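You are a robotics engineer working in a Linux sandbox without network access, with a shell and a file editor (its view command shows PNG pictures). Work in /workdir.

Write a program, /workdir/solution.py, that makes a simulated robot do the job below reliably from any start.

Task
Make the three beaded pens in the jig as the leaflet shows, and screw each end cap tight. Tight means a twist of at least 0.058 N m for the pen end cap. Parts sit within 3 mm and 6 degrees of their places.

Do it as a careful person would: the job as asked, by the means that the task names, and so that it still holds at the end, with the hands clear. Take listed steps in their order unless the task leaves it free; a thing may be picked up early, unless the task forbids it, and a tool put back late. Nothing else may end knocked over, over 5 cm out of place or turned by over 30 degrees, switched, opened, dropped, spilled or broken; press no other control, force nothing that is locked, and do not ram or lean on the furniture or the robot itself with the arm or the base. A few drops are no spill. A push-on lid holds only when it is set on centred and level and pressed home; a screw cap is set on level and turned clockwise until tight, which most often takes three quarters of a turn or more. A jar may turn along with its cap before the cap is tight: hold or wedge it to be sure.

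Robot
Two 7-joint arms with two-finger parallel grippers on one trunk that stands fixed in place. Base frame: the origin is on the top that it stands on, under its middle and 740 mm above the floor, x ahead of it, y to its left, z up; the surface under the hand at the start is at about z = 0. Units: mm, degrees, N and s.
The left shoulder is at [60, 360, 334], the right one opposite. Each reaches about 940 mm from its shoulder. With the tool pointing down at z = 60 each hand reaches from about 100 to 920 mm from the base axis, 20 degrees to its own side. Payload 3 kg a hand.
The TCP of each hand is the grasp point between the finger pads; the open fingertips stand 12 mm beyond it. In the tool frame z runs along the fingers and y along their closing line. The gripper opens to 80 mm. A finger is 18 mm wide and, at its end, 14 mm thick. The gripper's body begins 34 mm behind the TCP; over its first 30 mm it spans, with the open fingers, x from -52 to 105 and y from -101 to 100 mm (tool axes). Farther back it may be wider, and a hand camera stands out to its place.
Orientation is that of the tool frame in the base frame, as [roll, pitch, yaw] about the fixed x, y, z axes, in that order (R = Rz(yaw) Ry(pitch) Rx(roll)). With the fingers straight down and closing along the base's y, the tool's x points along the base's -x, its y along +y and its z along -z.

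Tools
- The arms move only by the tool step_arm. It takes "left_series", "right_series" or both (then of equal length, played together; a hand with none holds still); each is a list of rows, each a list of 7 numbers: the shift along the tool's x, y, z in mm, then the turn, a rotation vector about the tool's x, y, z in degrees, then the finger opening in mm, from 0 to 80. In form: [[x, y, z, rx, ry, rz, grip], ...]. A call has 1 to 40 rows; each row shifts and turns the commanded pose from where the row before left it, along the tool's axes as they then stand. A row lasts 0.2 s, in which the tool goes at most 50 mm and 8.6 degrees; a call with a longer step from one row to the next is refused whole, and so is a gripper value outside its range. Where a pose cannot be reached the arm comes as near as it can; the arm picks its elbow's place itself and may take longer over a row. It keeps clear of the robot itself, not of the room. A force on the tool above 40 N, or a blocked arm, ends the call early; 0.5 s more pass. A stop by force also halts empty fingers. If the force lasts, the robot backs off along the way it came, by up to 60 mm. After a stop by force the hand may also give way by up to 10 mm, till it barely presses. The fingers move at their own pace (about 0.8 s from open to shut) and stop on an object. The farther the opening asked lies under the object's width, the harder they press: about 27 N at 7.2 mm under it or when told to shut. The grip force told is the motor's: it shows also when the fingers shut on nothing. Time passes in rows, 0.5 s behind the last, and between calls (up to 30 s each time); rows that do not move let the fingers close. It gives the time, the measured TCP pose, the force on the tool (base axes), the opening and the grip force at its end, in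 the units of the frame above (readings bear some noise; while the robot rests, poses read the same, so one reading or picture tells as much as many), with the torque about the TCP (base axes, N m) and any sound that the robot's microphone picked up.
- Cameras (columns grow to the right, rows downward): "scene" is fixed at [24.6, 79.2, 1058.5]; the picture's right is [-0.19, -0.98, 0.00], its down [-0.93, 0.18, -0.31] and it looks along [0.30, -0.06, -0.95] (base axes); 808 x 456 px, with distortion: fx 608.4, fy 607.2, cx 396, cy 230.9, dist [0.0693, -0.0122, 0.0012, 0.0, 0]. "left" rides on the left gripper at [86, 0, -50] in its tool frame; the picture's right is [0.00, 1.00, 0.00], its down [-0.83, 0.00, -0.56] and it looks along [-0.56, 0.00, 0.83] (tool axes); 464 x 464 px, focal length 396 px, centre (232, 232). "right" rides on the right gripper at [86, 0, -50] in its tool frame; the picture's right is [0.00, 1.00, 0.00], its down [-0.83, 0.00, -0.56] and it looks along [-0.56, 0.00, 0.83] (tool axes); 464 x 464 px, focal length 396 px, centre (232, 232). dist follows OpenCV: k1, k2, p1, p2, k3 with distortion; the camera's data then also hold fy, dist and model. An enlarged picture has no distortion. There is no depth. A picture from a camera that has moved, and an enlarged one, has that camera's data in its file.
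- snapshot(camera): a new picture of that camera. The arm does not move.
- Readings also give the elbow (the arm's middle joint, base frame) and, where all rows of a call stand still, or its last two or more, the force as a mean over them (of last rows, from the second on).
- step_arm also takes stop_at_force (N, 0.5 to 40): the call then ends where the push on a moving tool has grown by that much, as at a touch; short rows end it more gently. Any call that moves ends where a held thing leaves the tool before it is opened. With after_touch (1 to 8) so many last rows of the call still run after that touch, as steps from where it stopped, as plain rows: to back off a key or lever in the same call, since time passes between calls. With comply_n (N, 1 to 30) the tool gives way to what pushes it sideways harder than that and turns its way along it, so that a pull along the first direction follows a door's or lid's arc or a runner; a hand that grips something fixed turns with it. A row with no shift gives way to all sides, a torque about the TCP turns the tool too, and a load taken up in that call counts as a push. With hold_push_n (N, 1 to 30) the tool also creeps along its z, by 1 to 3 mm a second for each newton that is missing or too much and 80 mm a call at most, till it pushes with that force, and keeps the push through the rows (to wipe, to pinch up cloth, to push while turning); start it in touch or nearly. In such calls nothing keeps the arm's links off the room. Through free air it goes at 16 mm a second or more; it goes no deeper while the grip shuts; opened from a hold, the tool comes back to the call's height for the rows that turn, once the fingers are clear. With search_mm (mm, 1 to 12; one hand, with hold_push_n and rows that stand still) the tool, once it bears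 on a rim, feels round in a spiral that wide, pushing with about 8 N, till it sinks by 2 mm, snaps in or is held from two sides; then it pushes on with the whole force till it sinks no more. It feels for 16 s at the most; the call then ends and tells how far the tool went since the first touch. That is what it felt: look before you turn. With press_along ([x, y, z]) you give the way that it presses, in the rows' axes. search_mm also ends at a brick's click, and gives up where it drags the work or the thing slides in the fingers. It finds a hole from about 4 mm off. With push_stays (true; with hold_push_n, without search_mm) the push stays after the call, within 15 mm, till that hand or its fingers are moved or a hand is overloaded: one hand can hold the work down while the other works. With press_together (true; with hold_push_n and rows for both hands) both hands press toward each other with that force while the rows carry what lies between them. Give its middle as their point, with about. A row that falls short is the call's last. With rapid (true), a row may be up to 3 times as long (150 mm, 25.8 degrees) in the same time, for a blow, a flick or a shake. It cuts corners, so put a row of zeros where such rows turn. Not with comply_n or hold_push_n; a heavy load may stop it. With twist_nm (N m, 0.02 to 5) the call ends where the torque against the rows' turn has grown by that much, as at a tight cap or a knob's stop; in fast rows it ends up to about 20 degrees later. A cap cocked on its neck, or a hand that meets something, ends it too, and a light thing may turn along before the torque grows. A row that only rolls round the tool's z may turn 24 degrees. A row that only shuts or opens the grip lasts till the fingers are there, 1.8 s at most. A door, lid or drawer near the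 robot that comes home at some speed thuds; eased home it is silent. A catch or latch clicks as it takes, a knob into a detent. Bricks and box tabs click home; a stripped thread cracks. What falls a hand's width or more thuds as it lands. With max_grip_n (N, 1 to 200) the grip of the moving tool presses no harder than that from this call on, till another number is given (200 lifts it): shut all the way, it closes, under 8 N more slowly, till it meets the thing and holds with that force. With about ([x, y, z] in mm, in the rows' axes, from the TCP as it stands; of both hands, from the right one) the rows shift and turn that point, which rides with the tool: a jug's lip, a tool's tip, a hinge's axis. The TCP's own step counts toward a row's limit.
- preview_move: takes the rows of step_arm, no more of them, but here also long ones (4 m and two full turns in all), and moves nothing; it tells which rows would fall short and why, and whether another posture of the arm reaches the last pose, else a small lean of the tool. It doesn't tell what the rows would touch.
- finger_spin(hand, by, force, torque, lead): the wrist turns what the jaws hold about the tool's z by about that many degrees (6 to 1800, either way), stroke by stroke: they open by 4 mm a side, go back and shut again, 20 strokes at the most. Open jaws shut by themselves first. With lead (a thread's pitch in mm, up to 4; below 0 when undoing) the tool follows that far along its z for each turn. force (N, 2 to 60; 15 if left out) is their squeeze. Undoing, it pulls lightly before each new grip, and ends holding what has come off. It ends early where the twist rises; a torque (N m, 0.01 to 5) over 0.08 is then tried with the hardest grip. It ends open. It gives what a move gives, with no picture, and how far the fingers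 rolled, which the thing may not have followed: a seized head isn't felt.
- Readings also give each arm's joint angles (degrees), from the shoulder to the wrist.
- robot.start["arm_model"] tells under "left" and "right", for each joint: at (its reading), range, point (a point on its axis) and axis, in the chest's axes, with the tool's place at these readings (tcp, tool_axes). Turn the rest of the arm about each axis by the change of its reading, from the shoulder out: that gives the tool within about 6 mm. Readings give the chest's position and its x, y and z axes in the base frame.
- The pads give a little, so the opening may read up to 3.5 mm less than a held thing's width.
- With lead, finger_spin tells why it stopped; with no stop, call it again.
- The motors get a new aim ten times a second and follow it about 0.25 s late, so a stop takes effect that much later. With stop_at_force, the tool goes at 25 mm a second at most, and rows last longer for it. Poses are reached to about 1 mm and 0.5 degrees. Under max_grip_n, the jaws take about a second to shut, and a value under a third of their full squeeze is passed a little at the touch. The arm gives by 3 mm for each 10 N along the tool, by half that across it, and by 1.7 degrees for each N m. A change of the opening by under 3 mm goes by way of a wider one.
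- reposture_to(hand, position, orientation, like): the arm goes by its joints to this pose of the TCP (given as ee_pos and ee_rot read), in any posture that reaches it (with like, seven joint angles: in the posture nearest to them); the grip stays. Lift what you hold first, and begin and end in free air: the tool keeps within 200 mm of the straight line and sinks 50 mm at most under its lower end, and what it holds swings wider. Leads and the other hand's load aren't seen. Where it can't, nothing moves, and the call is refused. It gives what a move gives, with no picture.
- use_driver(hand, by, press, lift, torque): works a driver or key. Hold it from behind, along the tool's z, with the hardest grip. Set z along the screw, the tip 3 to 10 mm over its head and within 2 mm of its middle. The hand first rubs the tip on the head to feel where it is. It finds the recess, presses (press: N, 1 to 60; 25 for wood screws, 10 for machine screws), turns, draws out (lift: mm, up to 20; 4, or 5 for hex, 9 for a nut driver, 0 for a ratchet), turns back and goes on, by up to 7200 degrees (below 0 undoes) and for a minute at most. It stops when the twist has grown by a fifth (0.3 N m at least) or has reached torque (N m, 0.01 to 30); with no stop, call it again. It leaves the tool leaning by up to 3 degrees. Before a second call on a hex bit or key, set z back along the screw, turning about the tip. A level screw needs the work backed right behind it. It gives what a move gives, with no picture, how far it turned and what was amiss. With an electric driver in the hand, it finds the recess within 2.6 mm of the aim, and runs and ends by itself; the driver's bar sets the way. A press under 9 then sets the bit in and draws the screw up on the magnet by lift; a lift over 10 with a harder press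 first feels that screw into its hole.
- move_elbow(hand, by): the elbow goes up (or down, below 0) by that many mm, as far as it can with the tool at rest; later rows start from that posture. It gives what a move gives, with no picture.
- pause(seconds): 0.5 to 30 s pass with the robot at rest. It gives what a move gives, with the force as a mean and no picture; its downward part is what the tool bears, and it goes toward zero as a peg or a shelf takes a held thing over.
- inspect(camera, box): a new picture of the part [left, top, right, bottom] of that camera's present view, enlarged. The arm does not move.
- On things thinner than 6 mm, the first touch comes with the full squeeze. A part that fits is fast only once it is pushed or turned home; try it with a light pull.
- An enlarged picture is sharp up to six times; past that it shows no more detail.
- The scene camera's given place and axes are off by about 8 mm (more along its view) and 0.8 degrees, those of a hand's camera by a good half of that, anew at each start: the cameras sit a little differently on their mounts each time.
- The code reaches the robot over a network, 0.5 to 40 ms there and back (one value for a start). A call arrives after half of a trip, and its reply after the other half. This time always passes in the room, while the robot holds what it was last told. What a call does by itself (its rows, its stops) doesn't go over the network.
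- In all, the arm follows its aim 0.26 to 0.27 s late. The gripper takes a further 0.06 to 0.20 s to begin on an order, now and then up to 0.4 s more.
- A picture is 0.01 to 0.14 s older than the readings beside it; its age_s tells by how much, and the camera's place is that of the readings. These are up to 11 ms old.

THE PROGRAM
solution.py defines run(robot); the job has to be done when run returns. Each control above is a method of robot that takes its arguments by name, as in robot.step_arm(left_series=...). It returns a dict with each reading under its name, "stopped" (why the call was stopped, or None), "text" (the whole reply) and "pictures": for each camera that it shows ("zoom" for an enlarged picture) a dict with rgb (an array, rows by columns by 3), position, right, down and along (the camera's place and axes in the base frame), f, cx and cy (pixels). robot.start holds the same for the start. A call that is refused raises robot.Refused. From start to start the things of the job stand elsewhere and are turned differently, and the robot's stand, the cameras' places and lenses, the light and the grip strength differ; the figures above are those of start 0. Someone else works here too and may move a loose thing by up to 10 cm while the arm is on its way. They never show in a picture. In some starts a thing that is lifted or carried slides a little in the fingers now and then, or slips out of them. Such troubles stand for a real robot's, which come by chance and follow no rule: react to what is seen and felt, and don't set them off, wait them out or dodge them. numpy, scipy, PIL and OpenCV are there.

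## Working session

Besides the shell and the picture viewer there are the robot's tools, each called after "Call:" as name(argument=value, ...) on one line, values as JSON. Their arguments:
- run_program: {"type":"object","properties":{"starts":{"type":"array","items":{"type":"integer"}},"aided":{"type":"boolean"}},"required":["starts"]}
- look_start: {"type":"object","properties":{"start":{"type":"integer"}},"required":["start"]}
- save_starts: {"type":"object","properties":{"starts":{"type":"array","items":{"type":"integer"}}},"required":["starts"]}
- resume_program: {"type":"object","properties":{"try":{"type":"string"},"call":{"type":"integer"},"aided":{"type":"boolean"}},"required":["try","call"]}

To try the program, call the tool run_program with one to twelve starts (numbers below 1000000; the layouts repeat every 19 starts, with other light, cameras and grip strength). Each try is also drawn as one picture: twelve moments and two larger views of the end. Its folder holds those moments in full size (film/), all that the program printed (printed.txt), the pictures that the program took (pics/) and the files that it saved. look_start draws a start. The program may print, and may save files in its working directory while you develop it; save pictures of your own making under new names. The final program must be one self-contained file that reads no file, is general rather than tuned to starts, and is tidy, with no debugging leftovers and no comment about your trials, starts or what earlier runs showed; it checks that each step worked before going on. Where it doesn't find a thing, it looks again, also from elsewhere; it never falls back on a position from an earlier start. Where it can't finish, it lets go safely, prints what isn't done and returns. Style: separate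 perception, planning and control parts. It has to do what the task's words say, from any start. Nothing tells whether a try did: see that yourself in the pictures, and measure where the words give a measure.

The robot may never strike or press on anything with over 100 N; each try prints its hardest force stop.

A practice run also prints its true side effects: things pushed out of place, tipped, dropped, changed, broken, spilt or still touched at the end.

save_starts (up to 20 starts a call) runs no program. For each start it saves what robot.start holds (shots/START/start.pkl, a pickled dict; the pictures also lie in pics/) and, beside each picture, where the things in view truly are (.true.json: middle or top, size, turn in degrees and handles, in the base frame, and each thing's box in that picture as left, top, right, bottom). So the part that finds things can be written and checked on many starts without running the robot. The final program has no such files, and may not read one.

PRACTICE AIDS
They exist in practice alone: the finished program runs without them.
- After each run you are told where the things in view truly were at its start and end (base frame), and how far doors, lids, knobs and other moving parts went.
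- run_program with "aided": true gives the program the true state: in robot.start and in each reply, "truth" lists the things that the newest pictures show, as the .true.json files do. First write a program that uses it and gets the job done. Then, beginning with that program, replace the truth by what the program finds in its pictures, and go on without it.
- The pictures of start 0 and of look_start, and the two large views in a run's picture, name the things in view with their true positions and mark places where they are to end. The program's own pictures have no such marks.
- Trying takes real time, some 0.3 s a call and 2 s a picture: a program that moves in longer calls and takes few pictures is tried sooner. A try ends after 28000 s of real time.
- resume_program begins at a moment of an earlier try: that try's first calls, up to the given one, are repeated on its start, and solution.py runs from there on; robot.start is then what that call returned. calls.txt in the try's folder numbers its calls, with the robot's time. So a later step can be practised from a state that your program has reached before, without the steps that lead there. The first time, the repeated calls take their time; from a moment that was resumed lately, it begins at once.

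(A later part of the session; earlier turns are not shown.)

```bash
cd /workdir && ls -la . src dev tmp runs | head -120 && cat src/a_head.py src/b1_camera.py
```

```text
.:
total 48
drwxr-xr-x  9 agent agent 4096 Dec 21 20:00 .
drwxr-xr-x 22 root  root  4096 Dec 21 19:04 ..
drwxr-xr-x  2 agent agent 4096 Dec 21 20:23 dev
-rw-r--r--  1 agent agent  983 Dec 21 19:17 mont.py
drwxr-xr-x  2 agent agent 4096 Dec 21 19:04 pics
drwxr-xr-x 30 agent agent 4096 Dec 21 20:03 runs
drwxr-xr-x 21 agent agent 4096 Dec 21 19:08 shots
-rw-r--r--  1 agent agent 8147 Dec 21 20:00 solution.py
drwxr-xr-x  2 agent agent 4096 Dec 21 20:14 src
drwxr-xr-x  3 agent agent 4096 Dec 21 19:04 start0
drwxr-xr-x  2 agent agent 4096 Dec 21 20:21 tmp

dev:
total 100
drwxr-xr-x 2 agent agent 4096 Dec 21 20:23 .
drwxr-xr-x 9 agent agent 4096 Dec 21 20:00 ..
-rw-r--r-- 1 agent agent 3476 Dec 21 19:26 an.py
-rw-r--r-- 1 agent agent 1554 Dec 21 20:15 ba.py
-rw-r--r-- 1 agent agent 1649 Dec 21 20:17 ba2.py
-rw-r--r-- 1 agent agent 5178 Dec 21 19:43 base.py
-rw-r--r-- 1 agent agent  626 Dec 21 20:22 cal.py
-rw-r--r-- 1 agent agent  760 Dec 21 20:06 ds.py
-rw-r--r-- 1 agent agent  919 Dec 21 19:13 e1.py
-rw-r--r-- 1 agent agent 2490 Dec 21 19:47 e10.py
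-rw-r--r-- 1 agent agent 1710 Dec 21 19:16 e2.py
-rw-r--r-- 1 agent agent 1596 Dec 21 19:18 e3.py
-rw-r--r-- 1 agent agent  790 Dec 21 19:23 e4.py
-rw-r--r-- 1 agent agent 1484 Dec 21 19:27 e5.py
-rw-r--r-- 1 agent agent 1923 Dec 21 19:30 e6.py
-rw-r--r-- 1 agent agent 1248 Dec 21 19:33 e7.py
-rw-r--r-- 1 agent agent  881 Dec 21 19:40 e8.py
-rw-r--r-- 1 agent agent 1782 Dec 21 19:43 e9.py
-rw-r--r-- 1 agent agent 1990 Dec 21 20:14 fit1.py
-rw-r--r-- 1 agent agent 1339 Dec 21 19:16 kin.py
-rw-r--r-- 1 agent agent 1230 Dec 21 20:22 lib.py
-rw-r--r-- 1 agent agent 1247 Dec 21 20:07 parts_view.py
-rw-r--r-- 1 agent agent 2389 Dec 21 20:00 s1.py
-rw-r--r-- 1 agent agent 2459 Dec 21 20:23 tune.py

runs:
total 120
drwxr-xr-x 30 agent agent 4096 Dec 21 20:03 .
drwxr-xr-x  9 agent agent 4096 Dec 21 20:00 ..
drwxr-xr-x  3 agent agent 4096 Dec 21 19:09 002_start1
drwxr-xr-x  4 agent agent 4096 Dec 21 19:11 003_start3
drwxr-xr-x  4 agent agent 4096 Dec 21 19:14 004_start3
drwxr-xr-x  4 agent agent 4096 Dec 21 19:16 005_start0
drwxr-xr-x  4 agent agent 4096 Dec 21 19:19 006_start0
drwxr-xr-x  4 agent agent 4096 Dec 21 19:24 007_start0
drwxr-xr-x  4 agent agent 4096 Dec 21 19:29 008_start0
drwxr-xr-x  4 agent agent 4096 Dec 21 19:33 009_start0
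drwxr-xr-x  4 agent agent 4096 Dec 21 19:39 010_start0
drwxr-xr-x  4 agent agent 4096 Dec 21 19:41 011_start0
drwxr-xr-x  4 agent agent 4096 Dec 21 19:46 012_start0
drwxr-xr-x  4 agent agent 4096 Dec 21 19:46 012_start5
drwxr-xr-x  4 agent agent 4096 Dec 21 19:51 013_start0
drwxr-xr-x  4 agent agent 4096 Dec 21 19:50 013_start19
drwxr-xr-x  4 agent agent 4096 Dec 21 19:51 013_start24
drwxr-xr-x  4 agent agent 4096 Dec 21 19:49 013_start5
drwxr-xr-x  4 agent agent 4096 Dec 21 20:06 014_start0
drwxr-xr-x  4 agent agent 4096 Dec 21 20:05 014_start10
drwxr-xr-x  4 agent agent 4096 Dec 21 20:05 014_start11
drwxr-xr-x  4 agent agent 4096 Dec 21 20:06 014_start13
drwxr-xr-x  4 agent agent 4096 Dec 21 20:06 014_start14
drwxr-xr-x  4 agent agent 4096 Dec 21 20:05 014_start16
drwxr-xr-x  4 agent agent 4096 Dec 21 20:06 014_start17
drwxr-xr-x  4 agent agent 4096 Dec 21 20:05 014_start18
drwxr-xr-x  4 agent agent 4096 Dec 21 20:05 014_start2
drwxr-xr-x  4 agent agent 4096 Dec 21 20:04 014_start4
drwxr-xr-x  4 agent agent 4096 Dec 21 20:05 014_start8
drwxr-xr-x  4 agent agent 4096 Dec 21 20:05 014_start9

src:
total 44
drwxr-xr-x 2 agent agent  4096 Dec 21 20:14 .
drwxr-xr-x 9 agent agent  4096 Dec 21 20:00 ..
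-rw-r--r-- 1 agent agent  2557 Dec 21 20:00 a_head.py
-rw-r--r-- 1 agent agent  4952 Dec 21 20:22 b1_camera.py
-rw-r--r-- 1 agent agent 11180 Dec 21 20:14 b2_fit.py
-rw-r--r-- 1 agent agent  4980 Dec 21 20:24 b3_shapes.py
-rw-r--r-- 1 agent agent  3201 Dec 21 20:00 d_arm.py

tmp:
total 22136
drwxr-xr-x 2 agent agent    4096 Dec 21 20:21 .
drwxr-xr-x 9 agent agent    4096 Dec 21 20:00 ..
-rw-r--r-- 1 agent agent 3219999 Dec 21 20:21 a.png
-rw-r--r-- 1 agent agent 2696599 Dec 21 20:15 b.png
-rw-r--r-- 1 agent agent    1658 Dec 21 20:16 ba.pkl
-rw-r--r-- 1 agent agent  295408 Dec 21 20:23 cal.pkl
-rw-r--r-- 1 agent agent 2599082 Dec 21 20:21 cap.png
-rw-r--r-- 1 agent agent    6986 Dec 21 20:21 fit_cap.pkl
-rw-r--r-- 1 agent agent    2606 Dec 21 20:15 fit_daisy.pkl
-rw-r--r-- 1 agent agent    2690 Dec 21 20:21 fit_lantern.pkl
-rw-r--r-- 1 agent agent    7143 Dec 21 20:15 fit_round.pkl
-rw-r--r-- 1 agent agent    2702 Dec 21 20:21 fit_wooden.pkl
-rw-r--r-- 1 agent agent 2019544 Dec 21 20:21 lantern.png
-rw-r--r-- 1 agent agent 3105677 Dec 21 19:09 m0.png
-rw-r--r-- 1 agent agent 3033468 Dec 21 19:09 m1.png
-rw-r--r-- 1 agent agent 3266800 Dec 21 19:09 m2.png
-rw-r--r-- 1 agent agent  541399 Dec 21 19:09 m3.png
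-rw-r--r-- 1 agent agent 1820210 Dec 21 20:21 wooden.png
"""Makes three beaded pens in their jig and screws their end caps tight.

Units are mm, degrees, N and s; places are given in the robot's base frame.
The file has four parts: perception, planning, control and the job itself.
"""
from dataclasses import dataclass, field, replace

import cv2
import numpy as np
from scipy import ndimage, optimize
from scipy.spatial.transform import Rotation

UP = np.array([0.0, 0.0, 1.0])
CAMERA_AT = np.array([86.0, 0.0, -50.0])            # hand camera, tool frame
CAMERA_ALONG = np.array([-0.5623, 0.0, 0.8269])
CAMERA_DOWN_TILT = 34.0                             # tool tilt that makes it look straight down


def unit(v):
    v = np.asarray(v, float)
    return v / np.maximum(np.linalg.norm(v, axis=-1, keepdims=True), 1e-12)


def wrap(angle, period=360.0):
    return (angle + period / 2) % period - period / 2


def heading(yaw):
    return np.array([np.cos(np.radians(yaw)), np.sin(np.radians(yaw)), 0.0])


def bearing(v):
    return float(np.degrees(np.arctan2(v[1], v[0])))


def turn(rotvec):
    return Rotation.from_rotvec(rotvec, degrees=True).as_matrix()


def rotvec_of(matrix):
    return Rotation.from_matrix(matrix).as_rotvec(degrees=True)


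def angle_between(a, b):
    return float(np.degrees(np.arccos(np.clip(unit(a) @ unit(b), -1.0, 1.0))))


def tool_axes(yaw, tilt):
    """Tool frame with a level closing line. At tilt 0 the fingers point down and the
    camera looks toward the yaw; a positive tilt raises the camera."""
    ahead, across = heading(yaw), heading(yaw + 90)
    c, s = np.cos(np.radians(tilt)), np.sin(np.radians(tilt))
    return np.column_stack([s * UP - c * ahead, across, -c * UP - s * ahead])


@dataclass(frozen=True)
class Pose:
    """A tool pose. The yaw is not wrapped, so that it also tells the way round."""
    p: np.ndarray
    yaw: float
    tilt: float = 0.0

    @property
    def R(self):
        return tool_axes(self.yaw, self.tilt)

    def shifted(self, shift):
        return replace(self, p=self.p + shift)

    def raised(self, dz):
        return self.shifted(dz * UP)

    def at_height(self, z):
        return self.raised(z - self.p[2])

    def toward(self, other, share):
        return Pose(self.p + share * (other.p - self.p), self.yaw + share * (other.yaw - self.yaw),
                    self.tilt + share * (other.tilt - self.tilt))

    @staticmethod
    def looking_at(target, yaw, tilt, distance):
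        eye = tool_axes(yaw, tilt) @ (CAMERA_AT + distance * CAMERA_ALONG)
        return Pose(np.asarray(target, float) - eye, yaw, tilt)


# ======================================================================================
# Perception: cameras
# ======================================================================================

class Camera:
    """A hand camera: how far it sits off its nominal mount (shift and turn, own axes), and
    how far its arm's readings lie off the common frame."""

    def __init__(self):
        self.error, self.arm_offset = np.zeros(6), np.zeros(3)


class View:
    """One picture together with its camera's pose."""

    def __init__(self, picture, camera, opening):
        self.rgb, self.camera, self.opening = np.asarray(picture["rgb"], np.uint8), camera, opening
        self.f, self.centre = float(picture["f"]), np.array([picture["cx"], picture["cy"]]) - 0.5
        u, _, vt = np.linalg.svd(np.column_stack([picture["right"], picture["down"], picture["along"]]))
        self.nominal = np.array(picture["position"], float), u @ vt
        self.place()

    def place(self):
        position, axes = self.nominal
        self.eye = position + self.camera.arm_offset + axes @ self.camera.error[:3]
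        self.axes = axes @ turn(self.camera.error[3:])

    def depth(self, points):
        return (np.asarray(points, float) - self.eye) @ self.axes[:, 2]

    def project(self, points):
        local = (np.asarray(points, float) - self.eye) @ self.axes
        return self.centre + self.f * local[..., :2] / np.maximum(local[..., 2:], 1.0)

    def rays(self, pixels):
        flat = (np.asarray(pixels, float) - self.centre) / self.f
        return unit(np.concatenate([flat, np.ones_like(flat[..., :1])], -1) @ self.axes.T)

    def on_level(self, pixels, z):
        rays = self.rays(pixels)
        return self.eye + rays * ((z - self.eye[2]) / np.minimum(rays[..., 2:], -1e-3))

    def free_of_fingers(self, pixels):
        """Whether these pixels lie in the picture and cannot be covered by a finger."""
        pixels = np.asarray(pixels, float)
        flat = (pixels - self.centre) / self.f
        inside = ((pixels >= 2) & (pixels <= np.array(self.rgb.shape[1::-1]) - 3)).all(-1)
        return inside & ((flat[..., 1] < 0.24) | (np.abs(flat[..., 0]) < (self.opening / 2 - 8) / 105))


def match_features(views):
    """Pairs of views with the pixels at which both show the same spots."""
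    sift, found = cv2.SIFT_create(900, contrastThreshold=0.015, enable_precise_upscale=True), []
    for view in views:
        rows, columns = np.indices(view.rgb.shape[:2])
        mask = view.free_of_fingers(np.dstack([columns, rows])).astype(np.uint8)
        points, descriptors = sift.detectAndCompute(cv2.cvtColor(view.rgb, cv2.COLOR_RGB2GRAY), mask)
        found.append((np.array([point.pt for point in points]), descriptors))
    pairs = []
    for i, (points_i, descriptors_i) in enumerate(found):
        for j, (points_j, descriptors_j) in enumerate(found[:i]):
            if min(len(points_i), len(points_j)) < 8 or np.linalg.norm(views[i].eye - views[j].eye) < 40:
                continue
            good = np.array([(a.queryIdx, a.trainIdx) for a, b in cv2.BFMatcher().knnMatch(descriptors_i, descriptors_j, k=2)
                             if a.distance < 0.75 * b.distance])
            if len(good) >= 6:
                pairs.append((views[i], views[j], points_i[good[:, 0]], points_j[good[:, 1]]))
    return pairs


def epipolar_errors(a, b, pixels_a, pixels_b):
    base, rays_b = unit(b.eye - a.eye), b.rays(pixels_b)
    normal_a, normal_b = np.cross(base, a.rays(pixels_a)), np.cross(base, rays_b)
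    return a.f * (normal_a * rays_b).sum(1) / np.sqrt((normal_a ** 2 + normal_b ** 2).sum(1))


def triangulate(a, b, pixels_a, pixels_b):
    rays_a, rays_b = a.rays(pixels_a), b.rays(pixels_b)
    across = np.cross(rays_a, rays_b)
    reach = (np.cross(b.eye - a.eye, rays_b) * across).sum(1) / np.maximum((across ** 2).sum(1), 1e-9)
    return a.eye + rays_a * reach[:, None]


def calibrate(cameras, views):
    """Finds the two cameras' errors from spots seen in several views. Returns those spots."""
    pairs = match_features(views)
    spread = np.array(2 * [12.0, 12.0, 12.0, 1.0, 1.0, 1.0] + 3 * [0.7])

    def errors(x):
        for camera, error, sign in zip(cameras, (x[:6], x[6:12]), (0.5, -0.5)):
            camera.error, camera.arm_offset = error, sign * x[12:]
        for view in views:
            view.place()
        return [epipolar_errors(*pair) for pair in pairs]

    x = np.zeros(15)
    for scale in (5.0, 2.0, 0.8, 0.4, 0.25):
        kept = [np.abs(error) < 4 * scale for error in errors(x)]
        pairs = [(a, b, pa[keep], pb[keep]) for (a, b, pa, pb), keep in zip(pairs, kept) if keep.sum() >= 5]
        x = optimize.least_squares(lambda x: np.concatenate([*errors(x), 0.25 * x / spread]), x,
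                                   loss="soft_l1", f_scale=scale, max_nfev=4).x
    errors(x)
    return np.vstack([np.zeros((0, 3))] + [triangulate(*pair) for pair in pairs])
```

```bash
cd /workdir && cat src/b2_fit.py src/b3_shapes.py src/d_arm.py
```

```text
# ======================================================================================
# Perception: fitting the edges of a known shape to pictures
# ======================================================================================

@dataclass
class Lines:
    """Edge samples: places, directions, the normals of the two faces that meet there, and
    the weight of a sample when it is an outline (one face seen) or a crease (both seen)."""
    at: np.ndarray
    along: np.ndarray
    face_a: np.ndarray
    face_b: np.ndarray
    outline: np.ndarray
    crease: np.ndarray

    @staticmethod
    def through(corners, face_a, face_b, outline, crease, step=1.0):
        """Samples a chain of corners; the normals are given once or for each link."""
        corners = np.asarray(corners, float)
        links = np.diff(corners, axis=0)
        lengths = np.linalg.norm(links, axis=1)
        marks = np.concatenate([[0.0], np.cumsum(lengths)])
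        count = max(1, round(marks[-1] / step))
        spots = (np.arange(count) + 0.5) * marks[-1] / count
        i = np.searchsorted(marks, spots) - 1
        faces = [np.broadcast_to(unit(face), links.shape)[i] for face in (face_a, face_b)]
        weights = [np.full(count, weight * marks[-1] / count) for weight in (outline, crease)]
        return Lines(corners[i] + unit(links[i]) * (spots - marks[i])[:, None], unit(links[i]), *faces, *weights)

    @staticmethod
    def join(parts):
        return Lines(*(np.concatenate([getattr(part, name) for part in parts]) for name in Lines.__annotations__))


class Shape:
    """A rigid shape: convex bodies give outlines, lines give all other edges."""

    def __init__(self, bodies=(), lines=(), hides=None):
        self.bodies, self.lines, self.hides = bodies, Lines.join(lines) if lines else None, hides
        self.points = np.vstack([*bodies, *([self.lines.at] if lines else [])])

    def edges(self, eye):
        """Places, directions and weights of the edges seen from the eye (own frame)."""
        found = [self.outline_of(body, eye) for body in self.bodies]
        if self.lines:
            lines, sight = self.lines, unit(eye - self.lines.at)
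            a, b = (lines.face_a * sight).sum(1), (lines.face_b * sight).sum(1)
            weight = np.where(np.minimum(a, b) > 0.06, lines.crease, np.where(a * b < 0, lines.outline, 0.0))
            weight = weight * np.linalg.norm(np.cross(lines.along, sight), axis=1)
            found.append((lines.at[weight > 0], lines.along[weight > 0], weight[weight > 0]))
        at, along, weight = (np.concatenate(column) for column in zip(*found))
        if self.hides:
            seen = ~self.hides(at, unit(eye - at))
            at, along, weight = at[seen], along[seen], weight[seen]
        return at, along, weight

    @staticmethod
    def outline_of(body, eye, step=1.0):
        sight = unit(body.mean(0) - eye)
        side = unit(np.cross(sight, [0.6, 0.64, 0.48]))
        flat = (body - eye) @ np.column_stack([side, np.cross(sight, side)]) / ((body - eye) @ sight)[:, None]
        flat *= np.linalg.norm(body.mean(0) - eye)
        loop = cv2.convexHull(flat.astype(np.float32), returnPoints=False)[:, 0]
        loop = np.append(loop, loop[0])
        marks = np.concatenate([[0.0], np.cumsum(np.linalg.norm(np.diff(flat[loop], axis=0), axis=1))])
        spots = np.arange(0.5 * step, marks[-1], step)
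        i = np.searchsorted(marks, spots) - 1
        links = body[loop[i + 1]] - body[loop[i]]
        share = (spots - marks[i]) / (marks[i + 1] - marks[i])
        return body[loop[i]] + links * share[:, None], unit(links), np.full(len(spots), step)


def sample(image, pixels):
    pixels = np.asarray(pixels, np.float32)
    flat = pixels.reshape(-1, pixels.shape[-2], 2) if pixels.ndim > 2 else pixels[None]
    values = cv2.remap(image, flat, None, cv2.INTER_LINEAR, borderMode=cv2.BORDER_CONSTANT)
    return values.reshape(pixels.shape[:-1] + image.shape[2:])


def sharp_gradients(rgb, blur=1.0):
    """Colour gradients without the soft ones of shadows and wood grain, scaled so that 1
    is what just stands out from the picture's own grain."""
    tone = np.sqrt(rgb.astype(np.float32) + 12.0)
    band = cv2.GaussianBlur(tone, (0, 0), blur) - cv2.GaussianBlur(tone, (0, 0), 2.6 * blur)
    gx, gy = (cv2.Scharr(band, cv2.CV_32F, dx, 1 - dx, scale=blur / 32) for dx in (1, 0))
    floor = max(3.5 * np.percentile(np.sqrt((gx ** 2 + gy ** 2).sum(2))[::3, ::3], 35), 0.02)
    return gx / floor, gy / floor


def edge_field(gx, gy):
    """Complex picture: its size tells how clearly an edge is there (0 to 1), its angle is
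    twice that of the edge's normal."""
    xx, yy, xy = (gx * gx).sum(2), (gy * gy).sum(2), (gx * gy).sum(2)
    return (xx - yy + 2j * xy) / (xx + yy + 4.0)


class Patch:
    """The part of a view round a place, made ready for edge fitting."""
    FINEST_MM = 0.11

    def __init__(self, view, place, reach):
        self.view = view
        mm_per_px = view.depth(place) / view.f
        low = np.maximum(np.floor(view.project(place) - 1.25 * reach / mm_per_px), 0).astype(int)
        high = np.ceil(view.project(place) + 1.25 * reach / mm_per_px).astype(int)
        crop = view.rgb[low[1]:max(high[1], low[1] + 8), low[0]:max(high[0], low[0] + 8)]
        self.zoom = min(1.0, mm_per_px / self.FINEST_MM)
        self.rgb = cv2.resize(crop, None, fx=self.zoom, fy=self.zoom, interpolation=cv2.INTER_AREA)
        self.low, self.mm_per_px = low, mm_per_px / self.zoom
        self.gx, self.gy = sharp_gradients(self.rgb)

    def project(self, points):
        return (self.view.project(points) - self.low + 0.5) * self.zoom - 0.5

    def edges_of(self, shape, p, R):
        """The shape's visible edges: places in space, pixels, normals, weights."""
        at, along, weight = shape.edges(R.T @ (self.view.eye - p))
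        at, along = p + at @ R.T, along @ R.T
        shown = self.view.free_of_fingers(self.view.project(at))
        at, along, weight = at[shown], along[shown], weight[shown]
        pixels = self.project(at)
        tangent = unit(self.project(at + 0.1 * along) - pixels)
        return at, pixels, np.column_stack([-tangent[:, 1], tangent[:, 0]]), weight

    def nearest_edges(self, pixels, normals, reach_mm):
        """For each sample the offset (mm) along its normal to the likeliest edge of the
        same direction, and how clear that edge is (0 to 1)."""
        reach = max(reach_mm / self.mm_per_px, 1.0)
        steps = np.arange(-np.ceil(2 * reach), np.ceil(2 * reach) + 0.1, 0.5 if reach < 3 else 1.0)
        spots = pixels[:, None] + steps[:, None] * normals[:, None]
        gx, gy = sample(self.gx, spots), sample(self.gy, spots)
        across = ((gx * normals[:, None, :1] + gy * normals[:, None, 1:]) ** 2).sum(2)
        total = (gx ** 2 + gy ** 2).sum(2) + 1e-9
        size = np.sqrt(across)
        before, here, after = size[:, :-2], size[:, 1:-1], size[:, 2:]
        around = ndimage.maximum_filter1d(size, int(7 / (steps[1] - steps[0])) | 1, axis=1)[:, 1:-1]
        clear = ((across / total) ** 4 * across / (across + 2.0))[:, 1:-1] * np.minimum(1.0, (here / (0.6 * around + 1e-9)) ** 2)
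        clear = clear * ((here >= before) & (here >= after))
        offset = steps[1:-1] + 0.5 * (steps[1] - steps[0]) * (after - before) / np.maximum(2 * here - before - after, 1e-6)
        worth = clear * np.exp(-0.5 * np.minimum(offset / reach, 9.0) ** 2)
        rows, best = np.arange(len(pixels)), worth.argmax(1)
        return np.where(worth[rows, best] > 0, offset[rows, best], 0.0) * self.mm_per_px, worth[rows, best]


@dataclass
class Fit:
    p: np.ndarray
    R: np.ndarray
    support: float = 0.0        # share of the shape's edges that the pictures show
    evidence: float = 0.0       # length of shown edges less that of missing ones


def refine(shape, patches, p, R, spread=(5, 5, 5, 30, 30, 30), frame=np.eye(3), reaches=(1.0, 0.7, 0.5, 0.35, 0.25, 0.2)):
    """Moves the shape onto the pictures' edges. The spread (shifts and turns about the
    frame's axes) tells how far it may be from the pose given."""
    stiffness = 1.0 / np.square(np.maximum(spread, 1e-3))
    moved = np.zeros(6)
    for reach in reaches:
        normal, right = np.diag(stiffness), -stiffness * moved
        for patch in patches:
            at, pixels, normals, weight = patch.edges_of(shape, p, R)
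            if len(at):
                offset, worth = patch.nearest_edges(pixels, normals, reach)
                view = patch.view
                flat = (view.project(at) - view.centre) / view.f
                pull = np.column_stack([normals, -(normals * flat).sum(1)]) @ view.axes.T
                pull *= (view.f * patch.zoom * patch.mm_per_px / view.depth(at))[:, None]
                slope = np.hstack([pull @ frame, np.radians(np.cross(at - p, pull)) @ frame])
                trust = weight * worth / 0.3 ** 2
                normal, right = normal + slope.T @ (slope * trust[:, None]), right + slope.T @ (trust * offset)
        step = np.linalg.solve(normal, right)
        moved += step
        p, R = p + frame @ step[:3], turn(frame @ step[3:]) @ R
    return judge(shape, patches, p, R)


def judge(shape, patches, p, R):
    shown = total = 0.0
    for patch in patches:
        _, pixels, normals, weight = patch.edges_of(shape, p, R)
        if len(weight):
            shown += weight @ patch.nearest_edges(pixels, normals, 0.22)[1]
            total += weight.sum()
    return Fit(p, R, shown / max(total, 1e-6), (shown - 0.35 * total) / len(patches))


def search(shape, patches, p, turns, shifts, keep):
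    """Tries each of the turns at each of the shifts from p. Returns the best poses."""
    scores = np.zeros((len(turns), len(shifts)))
    for patch in patches:
        shrink = min(1.0, patch.mm_per_px / 0.45)
        field_ = edge_field(patch.gx, patch.gy)
        coarse = cv2.resize(np.dstack([field_.real, field_.imag]).astype(np.float32), None, fx=shrink, fy=shrink,
                            interpolation=cv2.INTER_AREA)
        coarse = cv2.GaussianBlur(coarse, (0, 0), 0.9) * max(1.0, 0.6 / shrink)
        moves = np.round((patch.project(p + shifts) - patch.project(p)) * shrink).astype(int)
        pad = np.abs(moves).max() + 1
        padded = np.pad(coarse[..., 0] + 1j * coarse[..., 1], pad).astype(np.complex64)
        moves, which = np.unique(moves @ [1, padded.shape[1]], return_inverse=True)
        for k, R in enumerate(turns):
            _, pixels, normals, weight = patch.edges_of(shape, p, R)
            cells = np.clip(np.round((pixels + 0.5) * shrink - 0.5).astype(int), 0, np.array(coarse.shape[1::-1]) - 1) + pad
            wanted = (weight * (normals[:, 0] - 1j * normals[:, 1]) ** 2).astype(np.complex64)
            found = wanted @ padded.ravel()[(cells @ [1, padded.shape[1]])[:, None] + moves]
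            scores[k] += (found.real - 0.2 * weight.sum())[which]
    return [(p + shifts[scores[k].argmax()], turns[k]) for k in np.argsort(-scores.max(1))[:keep]]


def shift_grid(reach, step, heights):
    across = np.arange(-reach, reach + 1e-6, step)
    return np.array(np.meshgrid(across, across, heights)).reshape(3, -1).T


# ======================================================================================
# Perception: the shapes of the things
# ======================================================================================

def circle(radius, z, sides=24, start=0.0):
    angles = np.radians(start + 360.0 * np.arange(sides + 1) / sides)
    return np.column_stack([radius * np.cos(angles), radius * np.sin(angles), np.full(sides + 1, float(z))])


def turned_body(profile, sides=32):
    return np.vstack([circle(radius, z, sides)[:-1] for radius, z in profile])


def ring(radius, z, slope_a, slope_b, crease, outline=0.0, sides=24):
    """A circular edge between two faces whose normals rise by the slopes given."""
    outward = circle(1.0, 0.0, sides, 180.0 / sides)[:-1]
    faces = [outward * np.cos(np.radians(slope)) + UP * np.sin(np.radians(slope)) for slope in (slope_a, slope_b)]
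    return Lines.through(circle(radius, z, sides), *faces, outline, crease)


def ridges(low, high, sides, crease, outline=0.0):
    """The lengthwise edges of a faceted body between two (radius, z) levels."""
    slope = np.arctan2(low[0] - high[0], high[1] - low[1])
    faces = circle(np.cos(slope), np.sin(slope), sides, -180.0 / sides)
    return [Lines.through([a, b], faces[i], faces[i + 1], outline, crease)
            for i, (a, b) in enumerate(zip(circle(*low, sides)[:-1], circle(*high, sides)[:-1]))]


def round_bead_shape():
    profile = [(8.25 * np.cos(a), 8.25 * np.sin(a)) for a in np.radians(np.linspace(-64, 64, 17))]
    holes = [ring(radius, end * z, end * 90, end * 90, weight)
             for end in (-1, 1) for radius, z, weight in ((2.3, 6.0, 0.8), (3.4, 7.6, 0.8))]
    return Shape([turned_body(profile)], holes)


def wooden_bead_shape():
    profile = [(9.0 - 2.0 * (z / 11) ** 2, z) for z in np.linspace(-11, 11, 9)]
    ends = [edge for end in (-1, 1) for edge in (ring(7.0, end * 11, end * 90, end * 20, 1.0),
                                                 ring(3.35, end * 11, end * 90, end * 90, 1.5))]
    return Shape([turned_body(profile)], ends)


def lantern_shape():
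    band, tip = (10.45, 4.05), (5.25, 10.8)
    lines = ridges((band[0], -band[1]), band, 8, 0.5) + ridges(band, tip, 8, 0.5)
    lines += ridges((tip[0], -tip[1]), (band[0], -band[1]), 8, 0.5)
    for end in (-1, 1):
        lines += [ring(band[0], end * band[1], 0, end * 37, 0.5, sides=8), ring(tip[0], end * tip[1], end * 37, end * 90, 1.0, sides=8),
                  ring(3.2, end * tip[1], end * 90, end * 90, 1.0, sides=8)]
    return Shape([turned_body([(radius, end * z) for end in (-1, 1) for radius, z in (band, tip)], 8)], lines)


def cap_shape():
    profile = [(6.35, -7.5), (6.35, 3.7), (3.95, 6.5), (1.6, 7.2), (0.1, 7.4)]
    return Shape([turned_body(profile)], [ring(6.35, 3.7, 0, 45, 1.0), ring(6.35, 1.0, 0, 0, 0.6), ring(3.95, 6.5, 45, 72, 0.8),
                                          ring(6.35, -7.5, 0, -90, 1.0), ring(3.0, -7.5, -90, -90, 1.0)])


def daisy_shape():
    """The hole runs along z and the faces look along y."""
    half = 4.8

    def petal_radius(angle):
        return 9.05 + 2.3 * np.abs(np.cos(4 * angle))

    def hides(at, sight):
        x, y, z = np.moveaxis(at[:, None] + sight[:, None] * np.array([1.5, 3.0, 5.0, 8.0])[:, None], 2, 0)
        return ((np.abs(y) < half - 0.2) & (np.hypot(x, z) < petal_radius(np.arctan2(z, x)) - 0.5)).any(1)

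    angles = np.radians(np.linspace(0, 360, 97))
    rim = petal_radius(angles)[:, None] * np.column_stack([np.cos(angles), 0 * angles, np.sin(angles)])
    rim[:, 2] = np.clip(rim[:, 2], -11, 11)
    face = np.array([0.0, 1.0, 0.0])
    sides = unit(np.cross(face, np.diff(rim, axis=0)))
    lines = [Lines.through([corner - half * face, corner + half * face], sides[i - 1], sides[i], *((0.0, 0.3) if i % 12 == 6 else (1.0, 0.0)))
             for i, corner in enumerate(rim[:-1])]
    for end in (-1, 1):
        lines += [Lines.through(rim + end * half * face, end * face, sides, 1.0, 0.45),
                  Lines.through(circle(3.7, end * half)[:, [0, 2, 1]], end * face, end * face, 0.0, 0.8),
                  ring(2.2, end * 10.75, end * 90, end * 90, 2.5)]
    return Shape(lines=lines, hides=hides)


def directions(step, lowest):
    """Frames whose z axes cover the sphere from straight up down to the given tilt."""
    frames = []
    for tilt in np.arange(0.0, lowest + 1, step):
        span = 180.0 if tilt == lowest == 90 else 360.0
        count = max(1, round(span * np.sin(np.radians(tilt)) / step))
        frames += [turn(tilt * heading(yaw)) for yaw in np.arange(count) * span / count]
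    return frames


def spun(frames, angles):
    return [frame @ turn(angle * UP) for frame in frames for angle in angles]


def daisy_turns():
    standing = [turn(yaw * UP) @ turn([0, roll, 0]) for yaw in range(0, 180, 10) for roll in (0, 22, 45, 65, 90, 115, 135, 158)]
    return standing + [turn(yaw * UP) @ turn([90, 0, 0]) for yaw in np.arange(0, 180, 11.25)]


class Arm:
    """One arm: keeps its commanded pose and turns paths into rows."""
    ROW_MM, ROW_DEG, CALL_ROWS = 42.0, 8.0, 40

    def __init__(self, robot, name, readings):
        self.robot, self.name, self.readings = robot, name, readings
        self.side = 1.0 if name == "left" else -1.0
        self.shoulder = np.add(robot.start["arm_model"][name]["point"][0], robot.start["chest position"])
        self.opening = min(80.0, self.read("grip_width"))
        self.resync()

    def read(self, what):
        return self.readings[f"{self.name}_{what}"]

    @property
    def p(self):
        return np.array(self.read("ee_pos"))

    @property
    def R(self):
        return Rotation.from_euler("xyz", self.read("ee_rot"), degrees=True).as_matrix()

    @property
    def pose(self):
        R = self.R
        about = bearing(self.p - self.shoulder) - self.read("joint angles")[6]
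        yaw = about + wrap(bearing(R[:, 1]) - 90 - about)
        return Pose(self.p, yaw, float(np.degrees(np.arctan2(R[2, 0], -R[2, 2]))))

    def resync(self):
        self.aim, self.aim_R = self.pose, self.R

    def call(self, control, **arguments):
        reply = getattr(self.robot, control)(**arguments)
        self.readings.update({k: v for k, v in reply.items() if k.startswith(("left_", "right_"))})
        return reply

    def rows(self, poses, opening):
        p, R, rows = self.aim.p, self.aim_R, []
        for pose in poses:
            rows.append([*map(float, R.T @ (pose.p - p)), *map(float, rotvec_of(R.T @ pose.R)), float(opening)])
            p, R = pose.p, pose.R
        return rows

    def steps_along(self, path, row_mm):
        """Poses one row apart along the path, easing in at its start and out at its end."""
        path = [self.aim, *path]
        lengths = [max(np.linalg.norm(b.p - a.p) / row_mm, np.hypot(b.yaw - a.yaw, b.tilt - a.tilt) / self.ROW_DEG, 1e-6)
                   for a, b in zip(path, path[1:])]
        marks, done, speed, poses = np.cumsum([0.0] + lengths), 0.0, 0.25, []
        while done < marks[-1] - 1e-9:
            i = int(np.searchsorted(marks, done + 1e-9)) - 1
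            left = marks[-1] - done
            speed = min(1.0, 2 * speed, left if left * row_mm < 3 else 0.6 * left)
            done = min(done + speed, marks[i + 1])
            poses.append(path[i].toward(path[i + 1], (done - marks[i]) / lengths[i]))
        return poses

    def play(self, poses, opening=None, **options):
        """Goes through the poses, a row each. Returns whether the last was reached."""
        self.opening = self.opening if opening is None else opening
        for first in range(0, len(poses), self.CALL_ROWS):
            part = poses[first:first + self.CALL_ROWS]
            reply = self.call("step_arm", **{f"{self.name}_series": self.rows(part, self.opening)}, **options)
            if reply["stopped"] or any("out of reach" in key for key in reply):
                self.resync()
                return False
            self.aim, self.aim_R = part[-1], part[-1].R
        return True

    def move(self, *path, opening=None, row_mm=ROW_MM, **options):
        return self.play(self.steps_along(path, row_mm), opening, **options)
```

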